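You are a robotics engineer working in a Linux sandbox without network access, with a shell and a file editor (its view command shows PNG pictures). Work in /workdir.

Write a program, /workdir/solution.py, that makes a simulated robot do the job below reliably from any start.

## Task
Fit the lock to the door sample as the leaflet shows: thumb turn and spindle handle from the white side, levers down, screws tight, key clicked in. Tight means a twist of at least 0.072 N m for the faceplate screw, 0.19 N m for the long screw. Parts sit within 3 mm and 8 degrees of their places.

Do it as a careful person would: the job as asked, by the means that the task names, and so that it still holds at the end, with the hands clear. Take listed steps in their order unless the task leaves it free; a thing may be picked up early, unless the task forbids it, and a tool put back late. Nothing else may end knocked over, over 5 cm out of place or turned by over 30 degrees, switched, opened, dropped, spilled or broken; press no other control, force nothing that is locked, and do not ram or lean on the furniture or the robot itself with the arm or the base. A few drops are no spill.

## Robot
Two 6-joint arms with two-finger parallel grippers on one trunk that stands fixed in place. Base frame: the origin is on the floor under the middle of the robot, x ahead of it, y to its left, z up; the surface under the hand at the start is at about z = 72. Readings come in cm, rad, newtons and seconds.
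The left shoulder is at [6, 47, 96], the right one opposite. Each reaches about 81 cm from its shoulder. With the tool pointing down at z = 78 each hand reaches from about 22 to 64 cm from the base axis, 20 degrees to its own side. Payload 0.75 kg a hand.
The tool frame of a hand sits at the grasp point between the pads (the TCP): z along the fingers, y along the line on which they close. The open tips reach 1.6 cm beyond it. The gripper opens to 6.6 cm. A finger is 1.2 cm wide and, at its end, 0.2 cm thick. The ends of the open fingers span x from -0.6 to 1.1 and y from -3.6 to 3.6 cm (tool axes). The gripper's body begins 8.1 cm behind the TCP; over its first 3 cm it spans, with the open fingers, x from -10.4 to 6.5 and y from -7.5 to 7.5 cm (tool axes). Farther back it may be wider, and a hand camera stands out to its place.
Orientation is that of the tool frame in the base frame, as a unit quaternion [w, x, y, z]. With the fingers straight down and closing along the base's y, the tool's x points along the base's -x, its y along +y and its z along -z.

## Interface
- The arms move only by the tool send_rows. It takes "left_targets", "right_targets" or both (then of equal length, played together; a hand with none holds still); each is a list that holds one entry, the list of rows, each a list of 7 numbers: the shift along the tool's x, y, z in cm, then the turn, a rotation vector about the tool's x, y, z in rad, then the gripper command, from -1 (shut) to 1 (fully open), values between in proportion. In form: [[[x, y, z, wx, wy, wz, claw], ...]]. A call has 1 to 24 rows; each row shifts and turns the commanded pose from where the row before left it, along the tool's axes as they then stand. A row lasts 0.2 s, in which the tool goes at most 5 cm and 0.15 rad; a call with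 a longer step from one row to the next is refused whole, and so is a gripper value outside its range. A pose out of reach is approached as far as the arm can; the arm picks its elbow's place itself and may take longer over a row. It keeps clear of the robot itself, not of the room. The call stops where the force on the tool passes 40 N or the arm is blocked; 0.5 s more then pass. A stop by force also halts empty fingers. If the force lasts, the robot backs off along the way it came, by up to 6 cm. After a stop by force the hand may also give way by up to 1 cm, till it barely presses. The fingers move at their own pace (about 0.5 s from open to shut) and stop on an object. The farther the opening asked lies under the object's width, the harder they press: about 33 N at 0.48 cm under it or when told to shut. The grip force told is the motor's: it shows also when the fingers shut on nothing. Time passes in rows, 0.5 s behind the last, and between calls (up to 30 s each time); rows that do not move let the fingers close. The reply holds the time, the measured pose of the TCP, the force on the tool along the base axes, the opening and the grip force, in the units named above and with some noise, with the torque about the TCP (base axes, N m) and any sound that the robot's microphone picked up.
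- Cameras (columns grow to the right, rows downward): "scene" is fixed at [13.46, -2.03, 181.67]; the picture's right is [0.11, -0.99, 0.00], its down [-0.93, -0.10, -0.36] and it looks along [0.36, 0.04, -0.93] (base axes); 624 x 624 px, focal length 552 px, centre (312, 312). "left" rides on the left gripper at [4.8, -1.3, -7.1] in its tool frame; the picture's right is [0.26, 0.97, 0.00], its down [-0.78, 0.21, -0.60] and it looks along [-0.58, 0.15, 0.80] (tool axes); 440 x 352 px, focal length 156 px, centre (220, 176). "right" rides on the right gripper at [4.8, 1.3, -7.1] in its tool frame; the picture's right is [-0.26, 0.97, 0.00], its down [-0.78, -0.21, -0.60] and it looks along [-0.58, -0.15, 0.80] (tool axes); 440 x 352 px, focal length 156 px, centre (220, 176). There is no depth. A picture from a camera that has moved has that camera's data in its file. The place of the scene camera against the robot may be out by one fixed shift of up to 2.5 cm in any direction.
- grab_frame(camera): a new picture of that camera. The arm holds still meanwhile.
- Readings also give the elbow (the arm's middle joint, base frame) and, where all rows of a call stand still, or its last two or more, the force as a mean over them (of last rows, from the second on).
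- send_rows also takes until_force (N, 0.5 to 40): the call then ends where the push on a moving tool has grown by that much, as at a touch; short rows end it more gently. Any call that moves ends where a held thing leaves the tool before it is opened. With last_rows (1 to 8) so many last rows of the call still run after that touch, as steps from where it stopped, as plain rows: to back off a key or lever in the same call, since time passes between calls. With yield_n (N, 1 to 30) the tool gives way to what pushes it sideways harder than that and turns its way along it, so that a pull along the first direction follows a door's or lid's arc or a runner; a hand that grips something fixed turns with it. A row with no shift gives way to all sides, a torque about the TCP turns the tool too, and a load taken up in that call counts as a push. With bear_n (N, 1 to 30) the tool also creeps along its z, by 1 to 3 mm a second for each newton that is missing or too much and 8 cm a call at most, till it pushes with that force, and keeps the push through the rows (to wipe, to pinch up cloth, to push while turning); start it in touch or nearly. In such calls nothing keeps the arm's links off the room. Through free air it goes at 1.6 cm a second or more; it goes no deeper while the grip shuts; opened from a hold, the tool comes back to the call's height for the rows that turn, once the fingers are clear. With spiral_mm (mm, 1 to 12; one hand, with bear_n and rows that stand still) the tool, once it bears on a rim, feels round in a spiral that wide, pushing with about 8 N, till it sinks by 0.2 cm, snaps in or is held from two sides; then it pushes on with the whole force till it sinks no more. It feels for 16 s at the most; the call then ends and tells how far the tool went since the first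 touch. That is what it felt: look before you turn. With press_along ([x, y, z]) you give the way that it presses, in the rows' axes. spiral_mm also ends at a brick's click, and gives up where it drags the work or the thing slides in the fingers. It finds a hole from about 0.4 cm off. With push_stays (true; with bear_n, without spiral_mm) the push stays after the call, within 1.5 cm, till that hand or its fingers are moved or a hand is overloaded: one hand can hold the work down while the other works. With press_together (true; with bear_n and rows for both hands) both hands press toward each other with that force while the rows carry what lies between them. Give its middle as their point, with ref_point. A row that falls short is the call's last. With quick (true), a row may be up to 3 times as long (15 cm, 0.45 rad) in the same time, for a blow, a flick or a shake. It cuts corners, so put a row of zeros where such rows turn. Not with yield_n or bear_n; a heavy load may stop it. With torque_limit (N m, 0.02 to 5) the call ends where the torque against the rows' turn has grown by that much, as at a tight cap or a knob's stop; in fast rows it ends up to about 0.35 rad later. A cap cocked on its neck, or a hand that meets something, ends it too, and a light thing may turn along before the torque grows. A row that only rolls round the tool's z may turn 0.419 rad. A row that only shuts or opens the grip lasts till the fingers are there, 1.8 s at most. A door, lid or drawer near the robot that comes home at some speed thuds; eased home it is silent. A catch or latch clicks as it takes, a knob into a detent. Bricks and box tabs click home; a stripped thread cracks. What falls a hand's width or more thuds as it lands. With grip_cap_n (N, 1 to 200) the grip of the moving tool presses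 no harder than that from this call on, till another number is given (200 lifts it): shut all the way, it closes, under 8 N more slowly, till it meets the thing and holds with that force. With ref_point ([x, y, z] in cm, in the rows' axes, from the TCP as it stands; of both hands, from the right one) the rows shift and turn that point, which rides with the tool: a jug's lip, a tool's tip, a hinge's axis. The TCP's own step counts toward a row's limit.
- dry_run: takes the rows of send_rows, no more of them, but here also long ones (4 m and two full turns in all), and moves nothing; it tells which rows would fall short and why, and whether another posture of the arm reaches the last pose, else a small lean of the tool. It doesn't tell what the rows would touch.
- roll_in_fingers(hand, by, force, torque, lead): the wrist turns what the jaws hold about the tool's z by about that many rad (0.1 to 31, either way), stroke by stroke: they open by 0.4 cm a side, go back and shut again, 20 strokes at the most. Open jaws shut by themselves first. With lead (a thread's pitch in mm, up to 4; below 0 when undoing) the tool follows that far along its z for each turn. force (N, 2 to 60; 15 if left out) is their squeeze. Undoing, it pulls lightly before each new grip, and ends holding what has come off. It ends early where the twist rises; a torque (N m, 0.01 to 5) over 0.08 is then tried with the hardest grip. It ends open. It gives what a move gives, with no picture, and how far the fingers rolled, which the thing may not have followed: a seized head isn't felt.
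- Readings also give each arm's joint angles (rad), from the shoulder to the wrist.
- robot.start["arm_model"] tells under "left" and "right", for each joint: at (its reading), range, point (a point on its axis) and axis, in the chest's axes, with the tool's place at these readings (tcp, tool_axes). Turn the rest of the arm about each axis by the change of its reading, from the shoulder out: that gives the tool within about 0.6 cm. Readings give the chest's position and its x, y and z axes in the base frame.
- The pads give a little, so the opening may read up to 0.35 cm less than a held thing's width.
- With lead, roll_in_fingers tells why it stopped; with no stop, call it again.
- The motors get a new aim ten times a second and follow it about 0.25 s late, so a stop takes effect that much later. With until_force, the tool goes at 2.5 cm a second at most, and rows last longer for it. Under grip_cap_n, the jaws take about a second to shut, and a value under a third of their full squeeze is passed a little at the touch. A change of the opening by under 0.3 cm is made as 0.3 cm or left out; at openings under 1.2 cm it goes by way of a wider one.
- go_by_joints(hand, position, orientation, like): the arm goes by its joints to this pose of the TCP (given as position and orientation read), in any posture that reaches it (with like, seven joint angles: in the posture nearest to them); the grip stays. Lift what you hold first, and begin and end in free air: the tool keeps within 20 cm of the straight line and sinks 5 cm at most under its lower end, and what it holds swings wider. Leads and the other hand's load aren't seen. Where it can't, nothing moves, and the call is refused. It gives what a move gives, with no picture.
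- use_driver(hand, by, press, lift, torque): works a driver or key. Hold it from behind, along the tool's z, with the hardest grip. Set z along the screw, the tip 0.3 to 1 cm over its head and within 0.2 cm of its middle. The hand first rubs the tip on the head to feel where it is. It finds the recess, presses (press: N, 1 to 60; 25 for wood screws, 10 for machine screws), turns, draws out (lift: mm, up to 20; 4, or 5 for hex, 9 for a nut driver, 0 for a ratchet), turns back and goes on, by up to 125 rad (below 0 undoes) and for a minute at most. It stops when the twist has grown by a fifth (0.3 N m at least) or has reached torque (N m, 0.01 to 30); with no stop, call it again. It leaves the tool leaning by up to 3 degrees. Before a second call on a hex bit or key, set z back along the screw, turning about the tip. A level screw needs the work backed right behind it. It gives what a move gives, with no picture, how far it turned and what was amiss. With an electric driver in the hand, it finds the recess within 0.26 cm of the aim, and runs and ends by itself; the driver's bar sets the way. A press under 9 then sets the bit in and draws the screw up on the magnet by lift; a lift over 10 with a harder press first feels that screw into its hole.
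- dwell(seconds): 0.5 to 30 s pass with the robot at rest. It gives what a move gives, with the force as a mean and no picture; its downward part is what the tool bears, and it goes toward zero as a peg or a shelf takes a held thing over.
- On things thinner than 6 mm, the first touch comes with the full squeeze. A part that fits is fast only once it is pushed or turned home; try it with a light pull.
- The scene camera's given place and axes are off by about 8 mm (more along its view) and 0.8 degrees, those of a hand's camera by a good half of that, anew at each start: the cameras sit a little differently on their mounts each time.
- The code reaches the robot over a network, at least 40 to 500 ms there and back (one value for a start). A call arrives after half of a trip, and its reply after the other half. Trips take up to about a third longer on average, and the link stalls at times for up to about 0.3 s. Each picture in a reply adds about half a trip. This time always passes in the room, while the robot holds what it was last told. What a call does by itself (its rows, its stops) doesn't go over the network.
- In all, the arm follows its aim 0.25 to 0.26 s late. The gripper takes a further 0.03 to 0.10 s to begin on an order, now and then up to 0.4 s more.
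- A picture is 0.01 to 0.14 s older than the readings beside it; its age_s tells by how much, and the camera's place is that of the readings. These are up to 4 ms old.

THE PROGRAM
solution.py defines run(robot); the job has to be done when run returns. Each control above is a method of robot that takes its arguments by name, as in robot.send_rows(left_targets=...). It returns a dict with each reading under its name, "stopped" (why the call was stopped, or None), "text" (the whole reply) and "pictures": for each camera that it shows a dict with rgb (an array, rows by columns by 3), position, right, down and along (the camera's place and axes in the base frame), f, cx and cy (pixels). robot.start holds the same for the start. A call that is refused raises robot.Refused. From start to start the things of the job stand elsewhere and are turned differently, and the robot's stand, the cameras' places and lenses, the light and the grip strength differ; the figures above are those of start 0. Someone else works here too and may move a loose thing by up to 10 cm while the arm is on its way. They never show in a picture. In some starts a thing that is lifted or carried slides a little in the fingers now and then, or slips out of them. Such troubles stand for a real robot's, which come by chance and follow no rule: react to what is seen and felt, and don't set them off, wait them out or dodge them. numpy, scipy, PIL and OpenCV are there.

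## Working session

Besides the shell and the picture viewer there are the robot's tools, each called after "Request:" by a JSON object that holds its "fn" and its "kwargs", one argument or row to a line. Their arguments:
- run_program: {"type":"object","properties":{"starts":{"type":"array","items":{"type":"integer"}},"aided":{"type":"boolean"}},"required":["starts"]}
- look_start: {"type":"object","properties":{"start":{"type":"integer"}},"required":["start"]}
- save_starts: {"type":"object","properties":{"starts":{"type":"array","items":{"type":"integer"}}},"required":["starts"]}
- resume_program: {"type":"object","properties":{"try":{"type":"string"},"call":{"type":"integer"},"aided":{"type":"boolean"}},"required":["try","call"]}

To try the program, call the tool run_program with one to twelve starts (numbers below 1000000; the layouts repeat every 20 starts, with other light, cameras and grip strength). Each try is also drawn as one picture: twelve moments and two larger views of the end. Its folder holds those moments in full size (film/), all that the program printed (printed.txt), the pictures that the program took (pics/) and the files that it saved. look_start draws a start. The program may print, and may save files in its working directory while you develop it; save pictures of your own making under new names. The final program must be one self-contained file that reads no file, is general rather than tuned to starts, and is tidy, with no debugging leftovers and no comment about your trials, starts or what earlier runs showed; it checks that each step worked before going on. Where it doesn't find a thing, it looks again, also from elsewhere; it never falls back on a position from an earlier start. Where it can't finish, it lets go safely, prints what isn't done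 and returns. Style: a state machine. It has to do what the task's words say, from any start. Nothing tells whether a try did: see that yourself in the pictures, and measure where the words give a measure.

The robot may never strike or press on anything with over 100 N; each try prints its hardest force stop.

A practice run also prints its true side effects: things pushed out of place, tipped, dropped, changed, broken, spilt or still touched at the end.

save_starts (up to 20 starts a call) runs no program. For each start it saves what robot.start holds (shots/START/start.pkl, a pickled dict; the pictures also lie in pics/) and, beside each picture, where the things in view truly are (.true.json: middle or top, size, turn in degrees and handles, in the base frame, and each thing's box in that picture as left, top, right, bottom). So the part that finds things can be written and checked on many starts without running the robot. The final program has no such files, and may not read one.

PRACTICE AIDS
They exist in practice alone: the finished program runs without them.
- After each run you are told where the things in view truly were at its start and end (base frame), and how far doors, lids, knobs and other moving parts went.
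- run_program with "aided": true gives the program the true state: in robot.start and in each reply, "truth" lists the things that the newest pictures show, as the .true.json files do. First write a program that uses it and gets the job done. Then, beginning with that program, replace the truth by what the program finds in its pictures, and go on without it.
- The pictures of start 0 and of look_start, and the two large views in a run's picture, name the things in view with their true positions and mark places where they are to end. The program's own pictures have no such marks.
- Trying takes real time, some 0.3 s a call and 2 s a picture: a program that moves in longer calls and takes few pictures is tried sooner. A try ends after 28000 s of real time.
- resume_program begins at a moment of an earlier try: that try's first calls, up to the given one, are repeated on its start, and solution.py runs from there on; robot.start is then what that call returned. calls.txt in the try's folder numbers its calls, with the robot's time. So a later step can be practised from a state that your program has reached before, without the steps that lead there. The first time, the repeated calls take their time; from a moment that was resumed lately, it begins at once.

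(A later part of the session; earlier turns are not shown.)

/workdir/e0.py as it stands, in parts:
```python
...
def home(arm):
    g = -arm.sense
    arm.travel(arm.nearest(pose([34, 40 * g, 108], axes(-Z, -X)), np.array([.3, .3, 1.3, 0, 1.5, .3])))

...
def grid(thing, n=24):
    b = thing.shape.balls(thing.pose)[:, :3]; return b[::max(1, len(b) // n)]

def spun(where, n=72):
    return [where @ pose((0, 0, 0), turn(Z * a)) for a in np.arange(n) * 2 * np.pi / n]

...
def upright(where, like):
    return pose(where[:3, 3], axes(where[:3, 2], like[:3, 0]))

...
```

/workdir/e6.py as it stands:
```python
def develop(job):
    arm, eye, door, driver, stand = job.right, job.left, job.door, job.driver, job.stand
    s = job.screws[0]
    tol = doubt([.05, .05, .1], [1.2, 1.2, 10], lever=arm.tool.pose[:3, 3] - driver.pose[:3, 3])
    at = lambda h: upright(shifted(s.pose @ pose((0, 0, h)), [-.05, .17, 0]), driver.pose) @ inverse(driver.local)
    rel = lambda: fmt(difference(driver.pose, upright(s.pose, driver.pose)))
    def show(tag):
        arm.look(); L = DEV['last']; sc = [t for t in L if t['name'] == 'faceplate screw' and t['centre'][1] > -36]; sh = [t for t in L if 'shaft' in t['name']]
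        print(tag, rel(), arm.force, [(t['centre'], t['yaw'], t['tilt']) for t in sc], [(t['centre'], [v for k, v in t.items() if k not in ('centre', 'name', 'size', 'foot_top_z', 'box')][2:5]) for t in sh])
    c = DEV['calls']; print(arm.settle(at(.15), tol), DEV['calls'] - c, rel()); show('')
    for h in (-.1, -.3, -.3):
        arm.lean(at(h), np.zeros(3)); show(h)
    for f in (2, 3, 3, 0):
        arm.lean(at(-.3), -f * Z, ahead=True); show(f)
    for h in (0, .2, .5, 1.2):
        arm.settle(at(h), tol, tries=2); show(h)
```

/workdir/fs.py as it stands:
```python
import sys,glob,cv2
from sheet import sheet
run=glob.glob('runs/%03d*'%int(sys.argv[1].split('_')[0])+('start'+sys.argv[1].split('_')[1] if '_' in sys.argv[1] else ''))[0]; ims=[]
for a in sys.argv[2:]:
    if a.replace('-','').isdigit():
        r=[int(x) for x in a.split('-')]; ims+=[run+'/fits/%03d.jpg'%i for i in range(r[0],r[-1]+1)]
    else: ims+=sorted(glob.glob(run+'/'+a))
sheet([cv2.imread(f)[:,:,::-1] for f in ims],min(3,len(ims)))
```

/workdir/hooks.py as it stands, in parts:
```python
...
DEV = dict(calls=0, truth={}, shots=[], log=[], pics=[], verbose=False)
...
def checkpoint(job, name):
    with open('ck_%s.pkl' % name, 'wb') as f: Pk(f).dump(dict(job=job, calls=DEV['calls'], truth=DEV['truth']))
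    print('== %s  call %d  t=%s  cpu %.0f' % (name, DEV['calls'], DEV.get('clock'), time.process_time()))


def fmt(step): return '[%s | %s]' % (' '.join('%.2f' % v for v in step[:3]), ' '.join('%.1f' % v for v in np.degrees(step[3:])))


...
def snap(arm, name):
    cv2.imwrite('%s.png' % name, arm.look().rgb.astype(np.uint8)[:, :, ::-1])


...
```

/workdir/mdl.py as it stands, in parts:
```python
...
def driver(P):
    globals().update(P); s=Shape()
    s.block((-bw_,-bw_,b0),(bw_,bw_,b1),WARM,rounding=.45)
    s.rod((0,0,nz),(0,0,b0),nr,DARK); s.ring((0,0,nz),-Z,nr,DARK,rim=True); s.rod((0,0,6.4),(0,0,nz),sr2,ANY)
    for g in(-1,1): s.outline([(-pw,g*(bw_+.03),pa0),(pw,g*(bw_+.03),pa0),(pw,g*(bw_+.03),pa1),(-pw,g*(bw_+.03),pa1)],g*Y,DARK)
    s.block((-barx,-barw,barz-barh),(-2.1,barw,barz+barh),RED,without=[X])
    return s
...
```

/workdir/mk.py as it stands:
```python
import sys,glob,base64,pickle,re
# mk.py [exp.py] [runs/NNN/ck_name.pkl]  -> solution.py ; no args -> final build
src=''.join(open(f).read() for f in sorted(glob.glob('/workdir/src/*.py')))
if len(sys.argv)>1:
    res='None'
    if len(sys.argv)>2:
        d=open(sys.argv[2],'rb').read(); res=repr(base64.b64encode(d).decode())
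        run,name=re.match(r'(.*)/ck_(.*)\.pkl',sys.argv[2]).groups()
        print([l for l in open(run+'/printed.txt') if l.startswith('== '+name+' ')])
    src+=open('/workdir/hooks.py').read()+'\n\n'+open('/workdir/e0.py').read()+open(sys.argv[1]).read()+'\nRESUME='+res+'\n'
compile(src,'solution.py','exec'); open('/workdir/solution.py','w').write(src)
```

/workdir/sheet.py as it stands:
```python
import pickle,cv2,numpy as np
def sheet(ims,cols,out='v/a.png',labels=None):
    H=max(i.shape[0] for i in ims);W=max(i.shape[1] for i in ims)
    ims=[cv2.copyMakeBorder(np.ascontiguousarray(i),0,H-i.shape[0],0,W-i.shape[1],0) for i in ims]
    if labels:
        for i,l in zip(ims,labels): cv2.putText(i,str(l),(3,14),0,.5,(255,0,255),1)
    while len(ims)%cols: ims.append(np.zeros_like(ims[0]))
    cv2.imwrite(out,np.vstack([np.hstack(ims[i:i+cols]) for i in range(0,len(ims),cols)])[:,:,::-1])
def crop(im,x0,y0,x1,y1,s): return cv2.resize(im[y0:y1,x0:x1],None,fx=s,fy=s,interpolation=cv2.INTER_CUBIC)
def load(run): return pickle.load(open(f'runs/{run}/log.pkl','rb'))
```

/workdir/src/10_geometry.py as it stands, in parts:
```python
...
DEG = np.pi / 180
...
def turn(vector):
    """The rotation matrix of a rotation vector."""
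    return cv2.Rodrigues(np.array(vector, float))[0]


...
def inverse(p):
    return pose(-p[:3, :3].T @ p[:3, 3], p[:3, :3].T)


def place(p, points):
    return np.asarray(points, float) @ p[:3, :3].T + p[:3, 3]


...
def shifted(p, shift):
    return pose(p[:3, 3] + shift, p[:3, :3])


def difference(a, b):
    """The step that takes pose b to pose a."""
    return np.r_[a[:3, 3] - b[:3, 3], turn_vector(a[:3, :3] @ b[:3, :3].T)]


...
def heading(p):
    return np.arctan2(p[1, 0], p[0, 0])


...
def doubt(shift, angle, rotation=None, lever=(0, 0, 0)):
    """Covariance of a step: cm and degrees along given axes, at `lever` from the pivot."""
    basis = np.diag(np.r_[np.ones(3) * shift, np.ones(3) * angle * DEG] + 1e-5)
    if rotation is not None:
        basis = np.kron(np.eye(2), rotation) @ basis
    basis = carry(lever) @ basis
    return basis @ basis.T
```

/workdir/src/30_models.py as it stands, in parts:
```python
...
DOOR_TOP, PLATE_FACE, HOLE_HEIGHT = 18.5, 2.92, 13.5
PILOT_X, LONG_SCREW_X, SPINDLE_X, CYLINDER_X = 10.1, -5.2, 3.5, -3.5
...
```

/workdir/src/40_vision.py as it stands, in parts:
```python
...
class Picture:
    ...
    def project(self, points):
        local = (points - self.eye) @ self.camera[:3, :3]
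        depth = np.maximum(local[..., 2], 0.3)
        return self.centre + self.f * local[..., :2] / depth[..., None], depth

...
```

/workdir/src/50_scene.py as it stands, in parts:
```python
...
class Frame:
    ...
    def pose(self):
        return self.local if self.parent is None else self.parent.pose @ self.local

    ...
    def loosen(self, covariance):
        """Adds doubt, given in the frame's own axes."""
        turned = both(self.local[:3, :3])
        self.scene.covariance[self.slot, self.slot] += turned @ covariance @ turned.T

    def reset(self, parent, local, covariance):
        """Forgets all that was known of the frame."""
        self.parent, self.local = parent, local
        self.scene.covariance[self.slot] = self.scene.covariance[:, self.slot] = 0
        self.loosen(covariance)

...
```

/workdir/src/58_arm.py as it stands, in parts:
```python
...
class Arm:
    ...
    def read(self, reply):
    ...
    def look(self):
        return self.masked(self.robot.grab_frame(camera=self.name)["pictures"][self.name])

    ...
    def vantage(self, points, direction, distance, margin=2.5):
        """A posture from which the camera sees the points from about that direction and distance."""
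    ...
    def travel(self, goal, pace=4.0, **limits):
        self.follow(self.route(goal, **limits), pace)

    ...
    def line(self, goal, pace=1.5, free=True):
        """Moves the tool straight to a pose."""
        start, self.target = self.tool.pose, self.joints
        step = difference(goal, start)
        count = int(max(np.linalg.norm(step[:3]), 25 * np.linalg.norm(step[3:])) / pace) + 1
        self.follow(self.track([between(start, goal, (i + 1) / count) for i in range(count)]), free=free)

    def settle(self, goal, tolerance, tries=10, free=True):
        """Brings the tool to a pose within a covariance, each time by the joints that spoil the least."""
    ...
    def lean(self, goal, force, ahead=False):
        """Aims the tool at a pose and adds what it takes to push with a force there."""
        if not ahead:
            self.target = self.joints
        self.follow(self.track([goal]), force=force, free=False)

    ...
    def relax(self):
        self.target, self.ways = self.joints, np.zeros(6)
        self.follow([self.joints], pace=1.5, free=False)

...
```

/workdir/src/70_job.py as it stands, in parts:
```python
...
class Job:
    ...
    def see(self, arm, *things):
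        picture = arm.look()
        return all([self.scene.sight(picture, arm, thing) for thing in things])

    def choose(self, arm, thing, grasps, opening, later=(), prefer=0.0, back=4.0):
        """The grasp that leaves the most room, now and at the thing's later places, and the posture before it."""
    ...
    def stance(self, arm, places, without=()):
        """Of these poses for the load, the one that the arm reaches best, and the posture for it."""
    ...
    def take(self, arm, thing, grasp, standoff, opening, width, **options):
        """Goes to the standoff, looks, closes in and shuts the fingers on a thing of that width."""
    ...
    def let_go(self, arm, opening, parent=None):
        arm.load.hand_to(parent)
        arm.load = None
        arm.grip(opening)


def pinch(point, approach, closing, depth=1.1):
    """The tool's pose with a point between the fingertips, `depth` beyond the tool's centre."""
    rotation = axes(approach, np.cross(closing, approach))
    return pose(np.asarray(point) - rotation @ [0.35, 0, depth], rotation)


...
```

Request:
{"fn": "resume_program", "kwargs": {
  "try": "023_start0",
  "call": 90,
  "aided": true
}}

```text
start 0: the program ran to its end; ended at 204 s after 27 calls; force stops 0; side effects: wj lock tools power is still touched; picture: runs/027_start0/film.png
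truly, at the start (base frame, cm): mortise lock middle [51.9, 18.2, 77.5], turned -72.0 degrees; lock cylinder middle [58.0, 41.4, 74.5], turned -154.0 degrees; spindle handle middle [43.4, 37.2, 72.9], turned 12.0 degrees; socket handle middle [35.9, -19.5, 72.9], turned 26.0 degrees; door key middle [68.4, -18.6, 74.4], turned -98.0 degrees; door sample middle [52.0, 0.0, 81.2], turned -90.0 degrees; lock holder middle [51.9, 18.2, 74.0], turned -72.0 degrees; screw stand middle [49.0, -37.5, 74.2], turned -57.0 degrees; electric cross screwdriver middle [68.3, -35.5, 87.9], turned -77.0 degrees
truly, at the end (base frame, cm): mortise lock middle [51.9, 0.1, 87.7], turned -90.0 degrees; lock cylinder middle [58.0, 41.4, 74.5], turned -154.0 degrees; spindle handle middle [43.4, 37.2, 72.9], turned 12.0 degrees; socket handle middle [35.9, -19.5, 72.9], turned 26.0 degrees; door key middle [68.4, -18.6, 74.4], turned -98.0 degrees; faceplate screw middle [46.9, -34.1, 76.8], turned 86.0 degrees; faceplate screw middle [49.0, -37.5, 76.8], turned -57.0 degrees; long screw middle [51.1, -40.8, 75.4], turned -57.0 degrees; electric cross screwdriver middle [46.8, -34.1, 94.3], turned 0.0 degrees; way bar (green end pushed in: it drives in; red: o middle [46.8, -34.7, 89.3], slid to 0.5 (shut -0.5, open 0.5); electric cross screwdriver shaft middle [46.8, -34.2, 83.9], turned to -240.4 degrees (shut 0.0, open 360.0); screw stand middle [49.0, -37.5, 74.2], turned -57.0 degrees; tool block middle [68.3, -35.4, 75.5], turned -77.0 degrees; key rest middle [68.3, -18.7, 73.0], turned -98.0 degrees; door sample middle [52.0, 0.0, 81.2], turned -90.0 degrees; cylinder rest middle [58.5, 40.4, 73.0], turned -87.0 degrees
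truly, parts that move: way bar (green end pushed in: it drives in; red: o slides from -5 (shut) to 5 (open) mm: 5 at the start, 5 to 5 on the way, 5 at the end; electric cross screwdriver shaft turns from 0 (shut) to 360 (open) degrees: -0 at the start, -240.4 to -0 on the way, -240.4 at the end
True 3 [-0.04 0.21 0.10 | 0.4 -0.1 -0.0]
 [-0.04 0.21 0.10 | 0.4 -0.1 -0.0] [-0.8  0.5 -5.6] [([46.8, -34.1, 76.8], -57.0, 0)] [([46.8, -34.2, 82.8], [[46.8, -34.2, 77.9], -0.0, [0.0, 360.0]])]
-0.1 [0.02 0.16 -0.02 | 0.2 -0.1 -0.0] [-6.4  0.8 -0.5] [] [([46.8, -34.2, 82.7], [[46.9, -34.2, 77.8], -0.0, [0.0, 360.0]])]
-0.3 [0.07 0.15 -0.06 | 0.0 -0.3 -0.0] [ 0.8 -0.4  1.1] [] [([46.9, -34.2, 82.7], [[46.9, -34.2, 77.8], -0.0, [0.0, 360.0]])]
-0.3 [0.08 0.16 -0.06 | 0.0 -0.3 -0.0] [ 1.1 -1.   1.4] [] [([46.9, -34.2, 82.7], [[46.9, -34.2, 77.8], -0.0, [0.0, 360.0]])]
2 [0.09 0.19 -0.08 | 0.1 -0.1 -0.0] [-7.4  0.2  2.7] [] [([46.9, -34.2, 82.7], [[46.9, -34.2, 77.8], -0.0, [0.0, 360.0]])]
3 [0.05 0.17 -0.09 | 0.1 -0.1 -0.0] [-4.4  1.3  5.7] [] [([46.9, -34.2, 82.7], [[46.9, -34.2, 77.8], -18.3, [0.0, 360.0]])]
3 [0.01 0.19 -0.09 | -0.1 0.0 -0.0] [-5.6  1.3  4.8] [] [([46.8, -34.2, 82.7], [[46.9, -34.2, 77.8], -145.8, [0.0, 360.0]])]
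0 [0.12 0.23 -0.05 | -0.0 -0.3 -0.0] [-5.3  0.9  0.2] [] [([46.9, -34.1, 82.7], [[46.9, -34.1, 77.8], -240.4, [0.0, 360.0]])]
0 [-0.06 0.19 -0.03 | -0.2 0.6 -0.0] [-1.9  1.7 -5.2] [] [([46.8, -34.1, 82.7], [[46.8, -34.2, 77.8], -240.4, [0.0, 360.0]])]
0.2 [-0.05 0.18 0.17 | -0.2 0.6 -0.0] [ 4.8 -0.8 -8.2] [] [([46.8, -34.2, 82.9], [[46.8, -34.2, 78.0], -240.4, [0.0, 360.0]])]
0.5 [-0.08 0.20 0.42 | -0.4 0.7 -0.0] [ 1.  -0.8 -5.9] [([46.9, -34.1, 76.8], 86.0, 0)] [([46.8, -34.1, 83.2], [[46.8, -34.2, 78.3], -240.4, [0.0, 360.0]])]
1.2 [-0.05 0.16 1.18 | 0.0 0.1 0.0] [ 5.1 -0.5 -8.2] [([46.9, -34.1, 76.8], 86.0, 0)] [([46.8, -34.2, 83.9], [[46.8, -34.2, 79.0], -240.4, [0.0, 360.0]])]
cpu 1
```

```bash
cd /workdir && python3 - <<'EOF'
p='e6.py'; s=open(p).read()
s=s.replace("for f in (2, 3, 3, 0):","for f in (1, 1.5):")
s=s.replace("    for h in (0, .2, .5, 1.2):","""    for a in (15, 30, 45, 30, 15, 0):
        g = at(-.3) @ driver.local; arm.lean(g @ pose((0, 0, 0), turn(Z * (a - np.degrees(heading(g)) + h0) * DEG)) @ inverse(driver.local), -1 * Z, ahead=True); show(a)
    for h in (0, .2, .5, 1.2):""").replace("    c = DEV['calls'];","    h0 = np.degrees(heading(driver.pose)); c = DEV['calls'];")
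open(p,'w').write(s)
EOF
python3 mk.py e6.py runs/023_start0/ck_overscrew.pkl
```

```text
['== overscrew  call 90  t=188.2  cpu 2\n']
```

Request:
{"fn": "resume_program", "kwargs": {
  "try": "023_start0",
  "call": 90,
  "aided": true
}}

```text
start 0: the program ran to its end; ended at 201 s after 18 calls; force stops 0; side effects: wj lock tools power is still touched; picture: runs/028_start0/film.png
truly, at the start (base frame, cm): mortise lock middle [51.9, 18.2, 77.5], turned -72.0 degrees; lock cylinder middle [58.0, 41.4, 74.5], turned -154.0 degrees; spindle handle middle [43.4, 37.2, 72.9], turned 12.0 degrees; socket handle middle [35.9, -19.5, 72.9], turned 26.0 degrees; door key middle [68.4, -18.6, 74.4], turned -98.0 degrees; door sample middle [52.0, 0.0, 81.2], turned -90.0 degrees; lock holder middle [51.9, 18.2, 74.0], turned -72.0 degrees; screw stand middle [49.0, -37.5, 74.2], turned -57.0 degrees; electric cross screwdriver middle [68.3, -35.5, 87.9], turned -77.0 degrees
truly, at the end (base frame, cm): mortise lock middle [51.9, 0.1, 87.7], turned -90.0 degrees; lock cylinder middle [58.0, 41.4, 74.5], turned -154.0 degrees; spindle handle middle [43.4, 37.2, 72.9], turned 12.0 degrees; socket handle middle [35.9, -19.5, 72.9], turned 26.0 degrees; door key middle [68.4, -18.6, 74.4], turned -98.0 degrees; faceplate screw middle [49.0, -37.5, 76.8], turned -57.0 degrees; long screw middle [51.1, -40.8, 75.4], turned -57.0 degrees; electric cross screwdriver middle [47.0, -34.1, 93.1], turned 28.0 degrees; way bar (green end pushed in: it drives in; red: o middle [47.3, -34.6, 88.0], slid to 0.5 (shut -0.5, open 0.5); electric cross screwdriver shaft middle [47.1, -34.2, 82.7], turned to -0.0 degrees (shut 0.0, open 360.0); screw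 stand middle [49.0, -37.5, 74.2], turned -57.0 degrees; tool block middle [68.3, -35.4, 75.5], turned -77.0 degrees; key rest middle [68.3, -18.7, 73.0], turned -98.0 degrees; door sample middle [52.0, 0.0, 81.2], turned -90.0 degrees; cylinder rest middle [58.5, 40.4, 73.0], turned -87.0 degrees; pencil middle [85.0, -46.0, 72.4], turned -80.0 degrees
truly, parts that move: way bar (green end pushed in: it drives in; red: o slides from -5 (shut) to 5 (open) mm: 5 at the start, 5 to 5 on the way, 5 at the end; electric cross screwdriver shaft turns from 0 (shut) to 360 (open) degrees: -0 at the start, -0 to -0 on the way, -0 at the end
True 3 [-0.04 0.21 0.10 | 0.4 -0.1 -0.0]
 [-0.04 0.21 0.10 | 0.4 -0.1 -0.0] [-0.8  0.5 -5.6] [([46.8, -34.1, 76.8], -57.0, 0)] [([46.8, -34.2, 82.8], [[46.8, -34.2, 77.9], -0.0, [0.0, 360.0]])]
-0.1 [0.02 0.16 -0.02 | 0.2 -0.1 -0.0] [-6.4  0.8 -0.5] [] [([46.8, -34.2, 82.7], [[46.9, -34.2, 77.8], -0.0, [0.0, 360.0]])]
-0.3 [0.07 0.15 -0.06 | 0.0 -0.3 -0.0] [ 0.8 -0.4  1.1] [] [([46.9, -34.2, 82.7], [[46.9, -34.2, 77.8], -0.0, [0.0, 360.0]])]
-0.3 [0.08 0.16 -0.06 | 0.0 -0.3 -0.0] [ 1.1 -1.   1.4] [] [([46.9, -34.2, 82.7], [[46.9, -34.2, 77.8], -0.0, [0.0, 360.0]])]
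1 [0.07 0.18 -0.07 | 0.0 -0.3 -0.0] [-4.   0.   0.7] [] [([46.9, -34.2, 82.7], [[46.9, -34.2, 77.8], -0.0, [0.0, 360.0]])]
1.5 [0.08 0.19 -0.07 | 0.1 -0.3 -0.0] [-7.3  0.6  2.1] [] [([46.9, -34.2, 82.7], [[46.9, -34.2, 77.8], -0.0, [0.0, 360.0]])]
15 [0.20 0.18 -0.09 | -0.0 -0.3 0.0] [-8.5  1.3  1.1] [] [([47.0, -34.1, 82.7], [[47.1, -34.2, 77.8], -0.0, [0.0, 360.0]])]
30 [0.20 0.11 -0.08 | -0.0 -0.2 0.0] [-10.7   0.1   1.5] [] [([47.1, -34.2, 82.7], [[47.2, -34.2, 77.8], -0.0, [0.0, 360.0]])]
Traceback (most recent call last):
  File "solution.py", line 1361, in run
    develop(job)
    ~~~~~~~^^^^^
  File "solution.py", line 1449, in develop
    g = at(-.3) @ driver.local; arm.lean(g @ pose((0, 0, 0), turn(Z * (a - np.degrees(heading(g)) + h0) * DEG)) @ inverse(driver.local), -1 * Z, ahead=True); show(a)
                                ~~~~~~~~^^^^^^^^^^^^^^^^^^^^^^^^^^^^^^^^^^^^^^^^^^^^^^^^^^^^^^^^^^^^^^^^^^^^^^^^^^^^^^^^^^^^^^^^^^^^^^^^^^^^^^^^^^^^^^^^^^^^
  File "solution.py", line 1144, in lean
    self.follow(self.track([goal]), force=force, free=False)
                ~~~~~~~~~~^^^^^^^^
  File "solution.py", line 1111, in track
    raise Trouble(f"the {self.name} arm cannot reach that far")
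<run_path>.Trouble: the right arm cannot reach that far

cpu 1
```

```bash
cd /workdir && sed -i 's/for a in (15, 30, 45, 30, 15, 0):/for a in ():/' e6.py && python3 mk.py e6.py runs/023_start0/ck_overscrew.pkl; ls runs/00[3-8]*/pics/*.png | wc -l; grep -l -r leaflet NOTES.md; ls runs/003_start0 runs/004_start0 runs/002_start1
```

```text
['== overscrew  call 90  t=188.2  cpu 2\n']
215
NOTES.md
runs/002_start1:
pics

runs/003_start0:
calls.txt
film
film.png
pics
printed.txt
solution.py

runs/004_start0:
calls.txt
film
film.png
pics
printed.txt
solution.py
```

Request:
{"fn": "resume_program", "kwargs": {
  "try": "023_start0",
  "call": 90,
  "aided": true
}}

```text
start 0: the program ran to its end; ended at 208 s after 29 calls; force stops 0; side effects: wj lock tools power is still touched; picture: runs/029_start0/film.png
truly, at the start (base frame, cm): mortise lock middle [51.9, 18.2, 77.5], turned -72.0 degrees; lock cylinder middle [58.0, 41.4, 74.5], turned -154.0 degrees; spindle handle middle [43.4, 37.2, 72.9], turned 12.0 degrees; socket handle middle [35.9, -19.5, 72.9], turned 26.0 degrees; door key middle [68.4, -18.6, 74.4], turned -98.0 degrees; door sample middle [52.0, 0.0, 81.2], turned -90.0 degrees; lock holder middle [51.9, 18.2, 74.0], turned -72.0 degrees; screw stand middle [49.0, -37.5, 74.2], turned -57.0 degrees; electric cross screwdriver middle [68.3, -35.5, 87.9], turned -77.0 degrees
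truly, at the end (base frame, cm): mortise lock middle [51.9, 0.1, 87.7], turned -90.0 degrees; lock cylinder middle [58.0, 41.4, 74.5], turned -154.0 degrees; spindle handle middle [43.4, 37.2, 72.9], turned 12.0 degrees; socket handle middle [35.9, -19.5, 72.9], turned 26.0 degrees; door key middle [68.4, -18.6, 74.4], turned -98.0 degrees; faceplate screw middle [46.8, -34.1, 76.8], turned -57.0 degrees; faceplate screw middle [49.0, -37.5, 76.8], turned -57.0 degrees; long screw middle [51.1, -40.8, 75.4], turned -57.0 degrees; electric cross screwdriver middle [46.9, -34.1, 94.3], turned -1.0 degrees; way bar (green end pushed in: it drives in; red: o middle [46.8, -34.6, 89.2], slid to 0.5 (shut -0.5, open 0.5); electric cross screwdriver shaft middle [46.8, -34.2, 83.9], turned to -0.0 degrees (shut 0.0, open 360.0); screw stand middle [49.0, -37.5, 74.2], turned -57.0 degrees; tool block middle [68.3, -35.4, 75.5], turned -77.0 degrees; key rest middle [68.3, -18.7, 73.0], turned -98.0 degrees; door sample middle [52.0, 0.0, 81.2], turned -90.0 degrees; cylinder rest middle [58.5, 40.4, 73.0], turned -87.0 degrees
truly, parts that move: way bar (green end pushed in: it drives in; red: o slides from -5 (shut) to 5 (open) mm: 5 at the start, 5 to 5 on the way, 5 at the end; electric cross screwdriver shaft turns from 0 (shut) to 360 (open) degrees: -0 at the start, -0 to -0 on the way, -0 at the end
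True 6 [-0.03 0.14 0.10 | 0.4 -0.1 -0.0]
 [-0.03 0.14 0.10 | 0.4 -0.1 -0.0] [-0.4  0.4 -4.6] [] [([46.8, -34.2, 82.9], [[46.8, -34.2, 77.9], -0.0, [0.0, 360.0]])]
-0.1 [-0.09 0.24 0.01 | 0.2 -0.1 -0.0] [-0.3 -0.2 -1.8] [([46.8, -34.1, 76.8], -57.0, 0)] [([46.7, -34.1, 82.8], [[46.7, -34.1, 77.8], -0.0, [0.0, 360.0]])]
-0.3 [0.03 0.19 -0.04 | 0.1 -0.2 -0.0] [-7.4 -0.1  0.2] [] [([46.8, -34.1, 82.7], [[46.9, -34.2, 77.8], -0.0, [0.0, 360.0]])]
-0.3 [0.05 0.18 -0.05 | 0.0 -0.2 -0.0] [ 0.  -0.3  0.7] [] [([46.9, -34.1, 82.7], [[46.9, -34.2, 77.8], -0.0, [0.0, 360.0]])]
1 [0.10 0.19 -0.04 | 0.0 -0.3 -0.0] [ 7.6 -2.3 -4. ] [] [([46.9, -34.1, 82.7], [[47.0, -34.2, 77.8], -0.0, [0.0, 360.0]])]
1.5 [0.12 0.21 -0.03 | 0.1 -0.5 -0.0] [ 7.8 -1.5 -5.1] [] [([46.9, -34.1, 82.7], [[47.0, -34.1, 77.8], -0.0, [0.0, 360.0]])]
0 [-0.06 0.22 -0.02 | 0.1 0.3 0.0] [-0.3 -0.1 -4.5] [] [([46.8, -34.1, 82.7], [[46.8, -34.1, 77.8], -0.0, [0.0, 360.0]])]
0.2 [-0.09 0.14 0.23 | -0.2 0.5 -0.0] [-2.6 -0.1 -5.5] [] [([46.8, -34.2, 83.0], [[46.7, -34.2, 78.1], -0.0, [0.0, 360.0]])]
0.5 [-0.04 0.15 0.47 | -0.1 0.2 -0.0] [-1.4 -0.2 -5.2] [] [([46.8, -34.2, 83.2], [[46.8, -34.2, 78.3], -0.0, [0.0, 360.0]])]
1.2 [-0.04 0.13 1.14 | -0.4 0.4 -0.0] [-0.2  0.5 -5.2] [([46.8, -34.1, 76.8], -57.0, 0)] [([46.8, -34.2, 83.9], [[46.8, -34.3, 79.0], -0.0, [0.0, 360.0]])]
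cpu 1
```

```bash
cd /workdir && cat > e7.py <<'EOF'
def develop(job):
    arm = job.left
    for i, y in enumerate((38, 29, 20)):
        pts = np.array([(80, y + a, z) for a in (-5, 5) for z in (86, 96)])
        arm.travel(arm.vantage(pts, [.9, -.1, -.35], 13, margin=1)); snap(arm, 'l%d' % i)
EOF
python3 mk.py e7.py runs/023_start0/ck_overscrew.pkl
```

```text
['== overscrew  call 90  t=188.2  cpu 2\n']
```

Request:
{"fn": "resume_program", "kwargs": {
  "try": "023_start0",
  "call": 90
}}

```text
start 0: the program ran to its end; ended at 199 s after 6 calls; force stops 0; side effects: wj lock tools power is still touched; picture: runs/030_start0/film.png
truly, at the start (base frame, cm): mortise lock middle [51.9, 18.2, 77.5], turned -72.0 degrees; lock cylinder middle [58.0, 41.4, 74.5], turned -154.0 degrees; spindle handle middle [43.4, 37.2, 72.9], turned 12.0 degrees; socket handle middle [35.9, -19.5, 72.9], turned 26.0 degrees; door key middle [68.4, -18.6, 74.4], turned -98.0 degrees; door sample middle [52.0, 0.0, 81.2], turned -90.0 degrees; lock holder middle [51.9, 18.2, 74.0], turned -72.0 degrees; screw stand middle [49.0, -37.5, 74.2], turned -57.0 degrees; electric cross screwdriver middle [68.3, -35.5, 87.9], turned -77.0 degrees
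truly, at the end (base frame, cm): mortise lock middle [51.9, 0.1, 87.7], turned -90.0 degrees; lock cylinder middle [58.0, 41.4, 74.5], turned -154.0 degrees; spindle handle middle [43.4, 37.2, 72.9], turned 12.0 degrees; socket handle middle [35.9, -19.5, 72.9], turned 26.0 degrees; door key middle [68.4, -18.6, 74.4], turned -98.0 degrees; faceplate screw middle [49.0, -37.5, 76.8], turned -57.0 degrees; long screw middle [51.1, -40.8, 75.4], turned -57.0 degrees; electric cross screwdriver middle [46.8, -34.3, 93.7], turned -2.0 degrees; way bar (green end pushed in: it drives in; red: o middle [46.8, -34.8, 88.6], slid to 0.5 (shut -0.5, open 0.5); electric cross screwdriver shaft middle [46.8, -34.3, 83.3], turned to -0.0 degrees (shut 0.0, open 360.0); leaflet middle [80.3, 26.9, 85.3], turned -96.0 degrees; screw stand middle [49.0, -37.5, 74.2], turned -57.0 degrees; tool block middle [68.3, -35.4, 75.5], turned -77.0 degrees; lock holder middle [51.8, 18.3, 74.0], turned -72.0 degrees; key rest middle [68.3, -18.7, 73.0], turned -98.0 degrees; cylinder rest middle [58.5, 40.4, 73.0], turned -87.0 degrees
truly, parts that move: way bar (green end pushed in: it drives in; red: o slides from -5 (shut) to 5 (open) mm: 5 at the start, 5 to 5 on the way, 5 at the end; electric cross screwdriver shaft turns from 0 (shut) to 360 (open) degrees: -0 at the start, -0 to -0 on the way, -0 at the end
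cpu 1
```

```bash
cd /workdir && python3 -c "
import cv2,numpy as np
ims=[cv2.resize(cv2.imread('runs/030_start0/l%d.png'%i),None,fx=1.6,fy=1.6,interpolation=cv2.INTER_CUBIC) for i in range(3)]
cv2.imwrite('v/a.png',np.vstack([np.hstack(ims[:2]),np.hstack([ims[2],ims[2]*0])]))"
```

```text
(no output)
```

View /workdir/v/a.png

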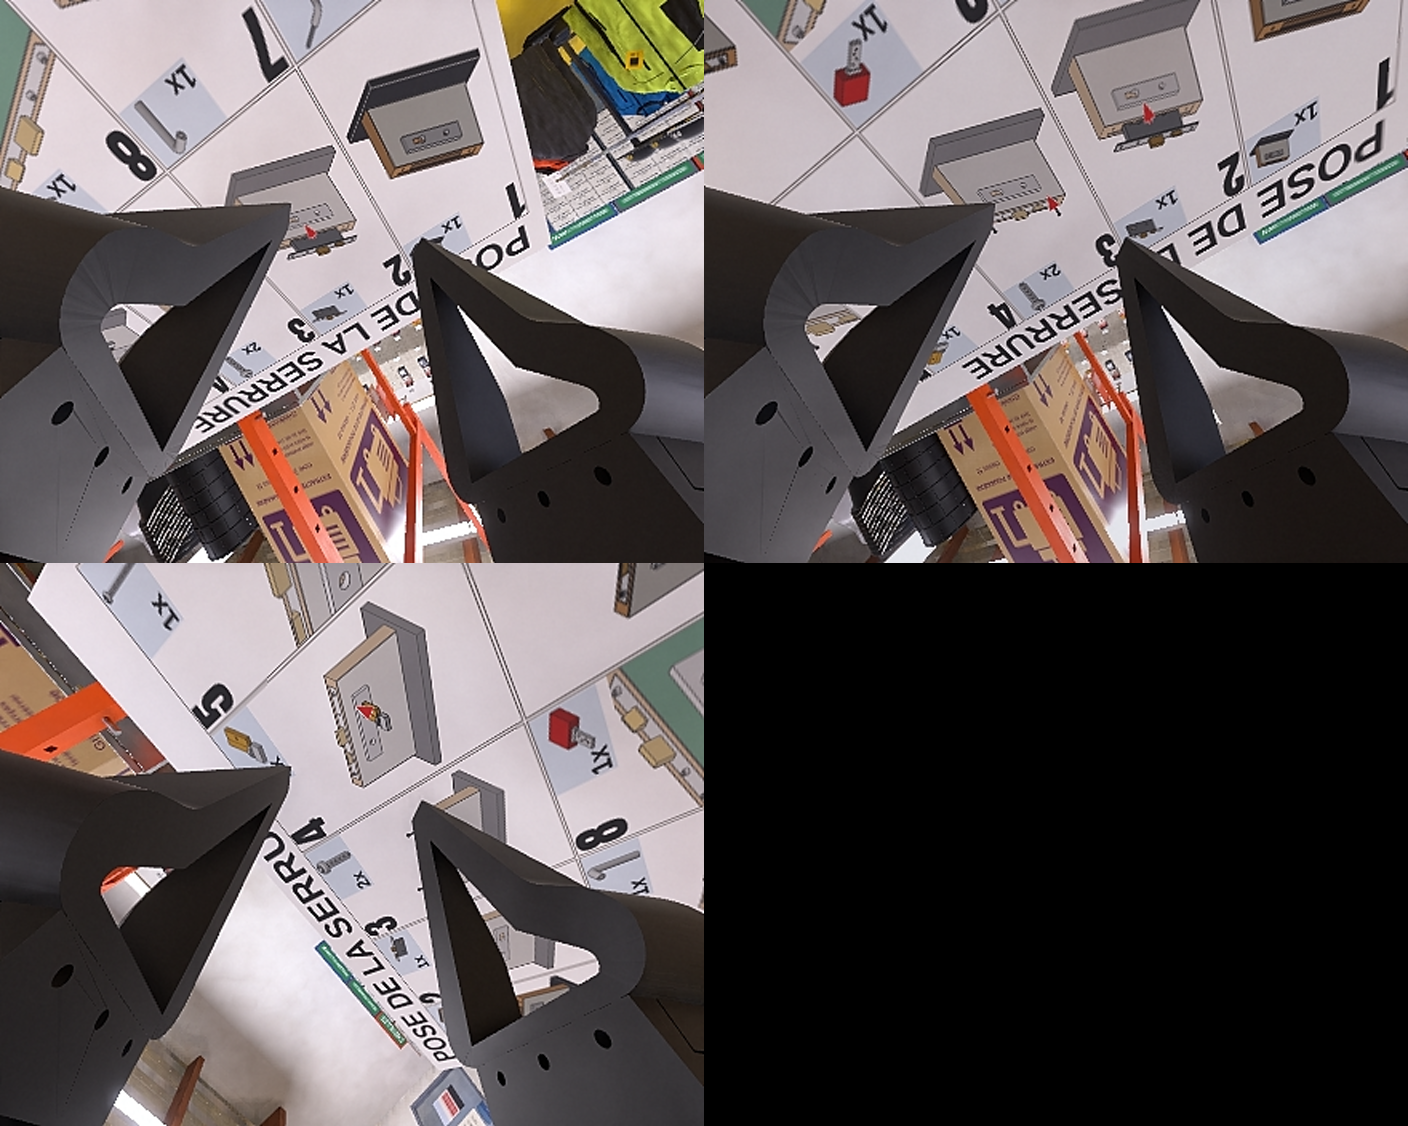

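```bash
cd /workdir
cat >> e0.py <<'EOF'

def T(*words):
    return [(t['centre'], t.get('tilt')) for t in DEV['last'] if any(w in t['name'] for w in words)]

def zoom(arm, point, name, r=40):
    p = arm.look(); u, v = p.project(np.asarray(point))[0].astype(int); u, v = np.clip(u, r, 440 - r), np.clip(v, r, 352 - r)
    im = cv2.resize(p.rgb[v - r:v + r, u - r:u + r].astype(np.uint8), (400, 400), interpolation=cv2.INTER_CUBIC)
    cv2.imwrite('%s.png' % name, im[:, :, ::-1])
EOF
cat > e5.py <<'EOF'
def develop(job):
    arm, eye, door, lock, stand = job.right, job.left, job.door, job.lock, job.stand
    arm.travel(arm.vantage(grid(stand), [.7, .2, -.65], 12)); job.see(arm, stand, *job.screws)
    for i, side in ((0, -1), (1, 1)):
        s = job.screws[i]; home(eye)
        hole = lambda h: door.pose @ pose((side * PILOT_X, 0, DOOR_TOP + 2.4 + h))
        opts = [(a, y) for a in (30, 38, 46) for y in range(0, 360, 15)]
        grasps = [pinch((0, 0, -.1), np.cos(a * DEG) * turn(Z * y * DEG)[:, 0] - np.sin(a * DEG) * Z, turn(Z * y * DEG)[:, 1], 1.25) for a, y in opts]
        grasp, standoff = job.choose(arm, s, grasps, 2.2, [shifted(s.pose, 2 * Z)], np.array([-.05 * a for a, y in opts]), back=3); print(grasp[:3].ravel(), standoff)
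        job.take(arm, s, grasp, standoff, 2.2, .86); print('w', arm.opening); zoom(arm, s.pose[:3, 3], 'a%d0' % i)
        s.loosen(doubt(.08, [5, 5, 0]))
        arm.line(shifted(arm.tool.pose, 2.5 * Z), free=False); job.see(arm, s); print(T('faceplate'))
        where, q = job.stance(arm, spun(hole(2))); print(q); arm.travel(q, tilt=40)
        eye.travel(eye.vantage(place(hole(0), [(0, 0, 1.5), (0, 0, -2.4), (2, 0, -2.4), (-2, 0, -2.4)]), [.5, -.6, -.6], 11))
        checkpoint(job, 'screw%d' % i)
        for h in (1., .3):
            job.see(eye, door, lock, s); job.see(arm, s)
            at = lambda h: upright(hole(h), s.pose) @ inverse(s.local)
            tol = doubt([.07, .07, .15], [2, 2, 10], lever=2.4 * Z); c = DEV['calls']
            arm.line(at(h)); print(arm.settle(at(h), tol), DEV['calls'] - c, fmt(difference(at(h), arm.tool.pose)))
        zoom(eye, hole(-2)[:3, 3], 'a%d1' % i)
        for h in (0, -.3, -.6, -.9, -1.2):
            arm.lean(at(h), np.zeros(3), ahead=True); miss = difference(at(h), arm.tool.pose); print(h, fmt(miss), arm.force)
            if miss[2] < -.35: break
        zoom(eye, hole(-2)[:3, 3], 'a%d2' % i); print(T('faceplate'))
        arm.relax(); job.let_go(arm, 2.2, door); arm.line(arm.tool.pose @ pose(-3 * Z)); zoom(eye, hole(-2)[:3, 3], 'a%d3' % i); print(T('faceplate'))
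    checkpoint(job, 'screwsset')
EOF
python3 mk.py e5.py runs/020_start0/ck_lockin.pkl
```

```text
['== lockin  call 59  t=130.6  cpu 2\n']
```

Request:
{"fn": "resume_program", "kwargs": {
  "try": "020_start0",
  "call": 59,
  "aided": true
}}

```text
start 0: the program ran to its end; ended at 222 s after 73 calls; force stops 0; side effects: none; picture: runs/031_start0/film.png
truly, at the start (base frame, cm): mortise lock middle [51.9, 18.2, 77.5], turned -72.0 degrees; lock cylinder middle [58.0, 41.4, 74.5], turned -154.0 degrees; spindle handle middle [43.4, 37.2, 72.9], turned 12.0 degrees; socket handle middle [35.9, -19.5, 72.9], turned 26.0 degrees; door key middle [68.4, -18.6, 74.4], turned -98.0 degrees; door sample middle [52.0, 0.0, 81.2], turned -90.0 degrees; lock holder middle [51.9, 18.2, 74.0], turned -72.0 degrees; screw stand middle [49.0, -37.5, 74.2], turned -57.0 degrees; electric cross screwdriver middle [68.3, -35.5, 87.9], turned -77.0 degrees
truly, at the end (base frame, cm): mortise lock middle [51.9, 0.1, 87.7], turned -90.0 degrees; lock cylinder middle [58.0, 41.4, 74.5], turned -154.0 degrees; spindle handle middle [43.4, 37.2, 72.9], turned 12.0 degrees; socket handle middle [35.9, -19.5, 72.9], turned 26.0 degrees; door key middle [68.4, -18.6, 74.4], turned -98.0 degrees; faceplate screw middle [62.1, -0.8, 90.8], turned -164.0 degrees; door sample middle [52.0, 0.0, 81.2], turned -90.0 degrees; lock holder middle [51.8, 18.3, 74.0], turned -72.0 degrees; leaflet middle [80.3, 26.9, 85.3], turned -96.0 degrees; key rest middle [68.3, -18.7, 73.0], turned -98.0 degrees; electric cross screwdriver middle [68.3, -35.5, 87.9], turned -77.0 degrees; way bar (green end pushed in: it drives in; red: o middle [67.8, -35.6, 82.8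], slid to 0.5 (shut -0.5, open 0.5); tool block middle [68.4, -35.5, 75.5], turned -77.0 degrees; cylinder rest middle [58.5, 40.4, 73.0], turned -87.0 degrees; tape measure middle [87.0, -27.0, 75.3], turned -70.0 degrees; screw stand middle [49.0, -37.5, 74.2], turned -57.0 degrees
truly, parts that move: way bar (green end pushed in: it drives in; red: o slides from -5 (shut) to 5 (open) mm: 5 at the start, 5 to 5 on the way, 5 at the end; electric cross screwdriver shaft turns from 0 (shut) to 360 (open) degrees: -0 at the start, -0 to -0 on the way, -0 at the end
 screw0  call 77  t=162.2  cpu 2
  fit7 c78 l door sup 0.82 ext 330 [0.06 0.02 -0.03 | 0.1 0.2 -0.1] chi 1.5
  fit8 c78 l lock sup 0.87 ext 180 [0.01 0.02 -0.02 | 0.3 0.0 0.1] chi 1.4
  fit9 c78 l screw sup 0.84 ext 43 [-0.13 -0.17 -0.11 | -0.6 0.2 0.2] chi 1.3
  fit10 c79 r screw sup 0.61 ext 36 [0.01 0.01 0.00 | 0.1 0.0 -0.0] chi 0.2
True 3 [-0.05 0.03 0.00 | 0.2 -0.1 0.0]
  fit11 c83 l door sup 0.83 ext 329 [0.00 -0.01 0.00 | 0.0 0.0 -0.1] chi 0.7
  fit12 c83 l lock sup 0.87 ext 179 [-0.00 0.01 -0.01 | 0.2 0.0 0.1] chi 1.0
  fit13 c83 l screw sup 0.82 ext 38 [0.02 -0.03 0.06 | 0.2 0.1 0.0] chi 1.2
  fit14 c84 r screw sup 0.59 ext 37 [-0.00 0.01 0.00 | 0.1 0.0 -0.0] chi 0.2
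True 3 [-0.02 -0.00 -0.01 | 0.2 -0.1 0.0]
0 [0.05 -0.02 -0.06 | -0.2 0.2 0.0] [0.4 0.7 3. ]
-0.3 [0.06 0.02 0.00 | -0.2 -0.0 -0.0] [-0.1  0.8  2.3]
-0.6 [-0.02 0.06 0.01 | -0.4 0.0 -0.0] [2.4 1.1 2.8]
-0.9 [0.11 0.07 0.06 | -0.0 -0.2 0.0] [-1.9 -0.6  1.5]
-1.2 [0.08 0.04 -0.00 | -0.1 -0.0 -0.0] [1.6 0.1 2. ]
[([41.8, 0.0, 90.5], 1)]
[([41.9, 0.0, 90.2], 0)]
[-0.48 -0.26  0.84 -0.88 -0.13  0.97  0.22 -0.23 -0.87  0.   -0.5   0.83] [-0.2   0.53  2.31 -1.21 -0.94  0.33]
  fit15 c102 r screw sup 0.87 ext 25 [0.01 -0.02 -0.00 | -0.0 -0.0 -0.0] chi 0.2
  fit16 c104 r screw sup 0.85 ext 27 [0.00 -0.01 -0.00 | -0.0 -0.0 -0.0] chi 0.1
w 0.78
  fit17 c109 r screw sup 0.87 ext 32 [0.01 0.00 0.00 | -0.1 -0.3 0.0] chi 0.1
[([41.9, 0.0, 90.2], 0), ([48.8, -37.3, 79.3], 0)]
[ 0.76  0.81  0.97 -0.57  0.35  0.69]
== screw1  call 111  t=204.5  cpu 5
  fit18 c112 l door sup 0.89 ext 205 [-0.03 0.02 0.02 | 0.1 -0.0 0.0] chi 0.7
  fit19 c112 l lock sup 0.81 ext 109 [0.05 0.00 -0.01 | 0.3 0.1 0.1] chi 1.6
  fit20 c112 l screw sup 0.83 ext 41 [0.03 0.04 0.00 | -0.1 0.0 0.0] chi 0.4
  fit21 c113 r screw sup 0.70 ext 34 [0.01 -0.01 0.00 | 0.0 0.0 -0.0] chi 0.4
True 4 [0.00 -0.07 0.02 | 0.1 -0.2 0.0]
  fit22 c118 l door sup 0.90 ext 201 [-0.02 -0.01 0.01 | 0.0 -0.0 -0.0] chi 0.9
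  fit23 c118 l lock sup 0.82 ext 107 [0.02 -0.00 -0.00 | 0.2 0.0 0.0] chi 0.9
  fit24 c118 l screw sup 0.84 ext 32 [-0.01 -0.02 -0.00 | 0.2 -0.4 -0.0] chi 0.5
  fit25 c119 r screw sup 0.69 ext 32 [0.01 0.01 0.00 | -0.1 -0.1 -0.0] chi 0.2
True 4 [-0.02 -0.02 0.07 | -0.3 -0.3 0.0]
0 [-0.10 -0.09 -0.28 | -0.3 0.5 -0.0] [-0.5 -3.1  2.2]
-0.3 [-0.09 -0.05 -0.32 | -0.3 0.4 -0.0] [0.6 1.6 2.9]
-0.6 [-0.10 0.01 -0.35 | -0.3 0.4 -0.0] [0.2 1.6 3.1]
[([62.1, 0.1, 91.5], 1)]
[([62.1, -0.8, 90.8], 80)]
== screwsset  call 132  t=222.3  cpu 6
cpu 6
```

```bash
cd /workdir && python3 fs.py 31 6 9 10 'a0*.png' 'a1[23].png'
```

```text
(no output)
```

View /workdir/v/a.png

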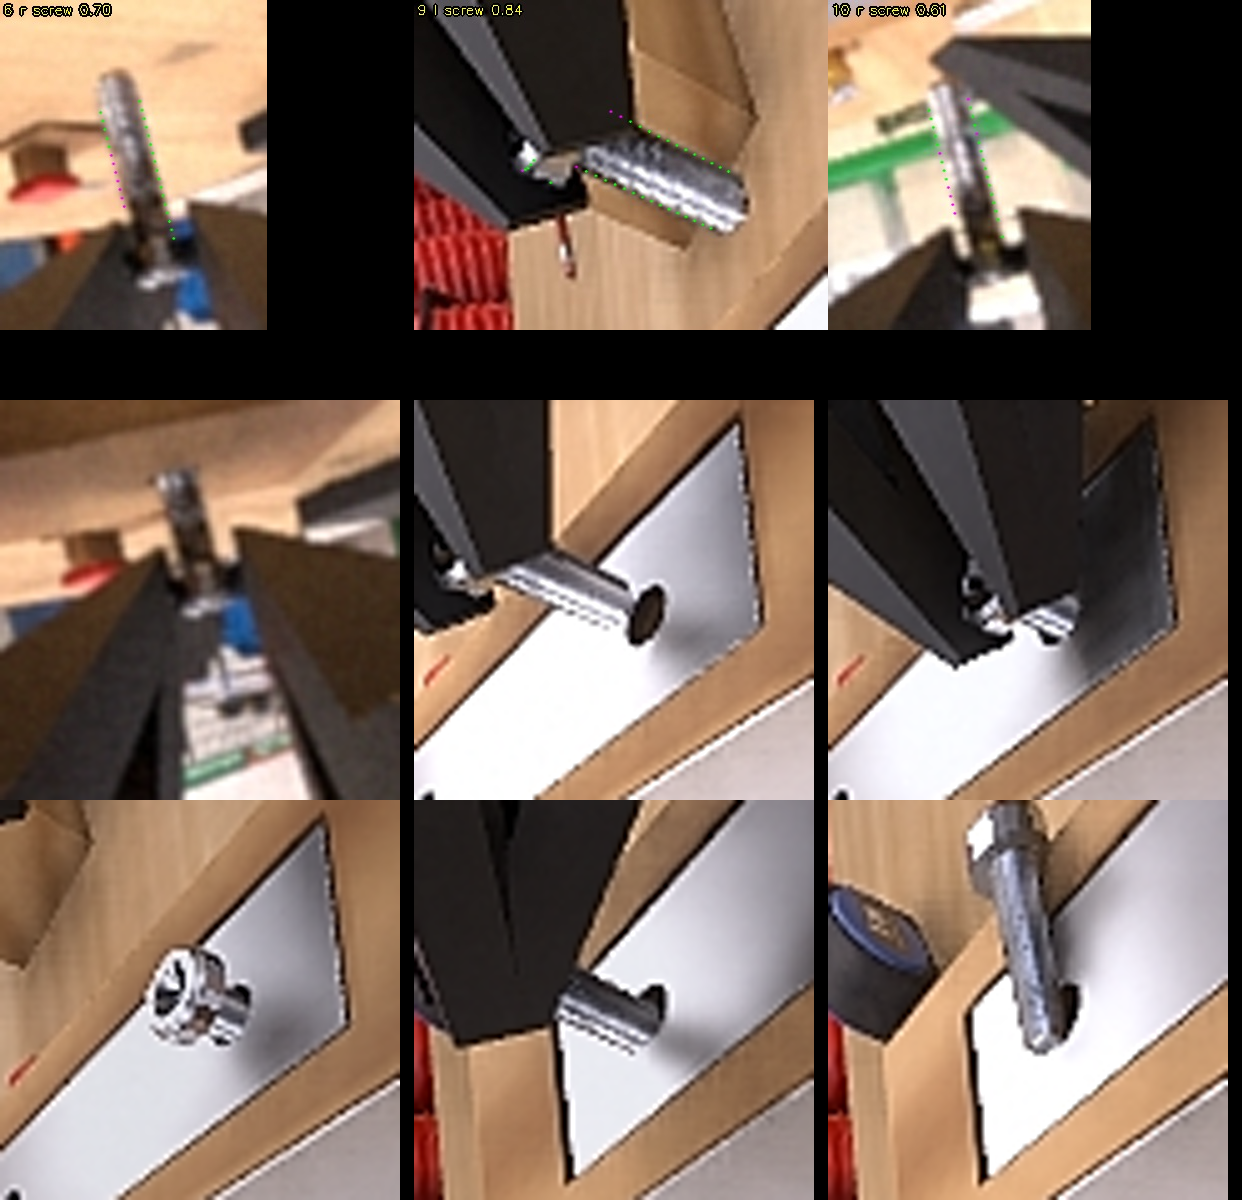

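```bash
cd /workdir
cat >> e0.py <<'EOF'

def get_driver(job):
    arm, driver = job.right, job.driver
    arm.travel(arm.vantage(grid(driver), [.8, .3, -.4], 20)); job.see(arm, driver, job.block)
    opts = [(h, a, yaw + off, off) for h in (14, 15.5) for a in (10, 16, 22) for yaw in (0, 90, 180, 270) for off in (-16, -8, 0, 8, 16)]
    grasps = [pinch((0, 0, h), np.cos(a * DEG) * turn(Z * y * DEG)[:, 0] - np.sin(a * DEG) * Z, -turn(Z * y * DEG)[:, 1], .9) for h, a, y, off in opts]
    prefer = np.array([-.08 * abs(off) - .08 * a - .2 * h for h, a, y, off in opts])
    grasp, standoff = job.choose(arm, driver, grasps, 6.6, [shifted(driver.pose, 8 * Z)], prefer, back=5); print(grasp[:3].ravel(), standoff)
    job.take(arm, driver, grasp, standoff, 6.6, 4.3)
    driver.loosen(doubt(.1, 1.5, lever=(0, 0, -14)))
    arm.line(shifted(arm.tool.pose, 8 * Z), free=False); job.see(arm, driver)
EOF
cat > e6.py <<'EOF'
def develop(job):
    arm, eye, door, lock, driver = job.right, job.left, job.door, job.lock, job.driver
    s = job.screws[0]; s.reset(door, pose((-PILOT_X, 0, DOOR_TOP + .9)), doubt(.04, [2, 2, 0])); job.screws[1].known = False
    home(eye); get_driver(job)
    where, q = job.stance(arm, spun(s.pose @ pose((0, 0, 2)))); print(q); arm.travel(q, tilt=25)
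    eye.travel(eye.vantage(place(s.pose, [(0, 0, 8), (0, 0, 0), (2, 0, -1), (-2, 0, -1)]), [.5, -.7, -.4], 12))
    checkpoint(job, 'driverover')
    at = lambda h: upright(s.pose @ pose((0, 0, h)), driver.pose) @ inverse(driver.local)
    for h in (1, .2):
        job.see(eye, door, lock, s, driver)
        tol = doubt([.05, .05, .15], [1.2, 1.2, 10], lever=arm.tool.pose[:3, 3] - driver.pose[:3, 3]); c = DEV['calls']
        arm.line(at(h)); print(arm.settle(at(h), tol), DEV['calls'] - c, fmt(difference(at(h), arm.tool.pose)))
    checkpoint(job, 'driveron')
    rel = lambda: fmt(difference(driver.pose, upright(s.pose, driver.pose)))
    def show(tag):
        zoom(eye, s.pose[:3, 3], 'z%03d' % DEV['calls']); L = DEV['last']; sc = [t for t in L if t['name'] == 'faceplate screw' and t['centre'][0] < 50]; sh = [t for t in L if 'shaft' in t['name']]
        print(tag, rel(), arm.force, arm.torque, [(t['centre'], t['yaw'], t['tilt']) for t in sc], [[v for k, v in t.items() if k not in ('centre', 'name', 'size', 'foot_top_z', 'box')][2:4] for t in sh], DEV['clock'])
    for f in (0, 0, 4, 8, 12, 15, 15, 15, 15, 15, 15):
        arm.lean(at(min(-.2, (driver.pose[2, 3] - s.pose[2, 3]) - .05)), -f * Z, ahead=True); show(f)
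EOF
python3 mk.py e6.py runs/031_start0/ck_screwsset.pkl
```

```text
['== screwsset  call 132  t=222.3  cpu 6\n']
```

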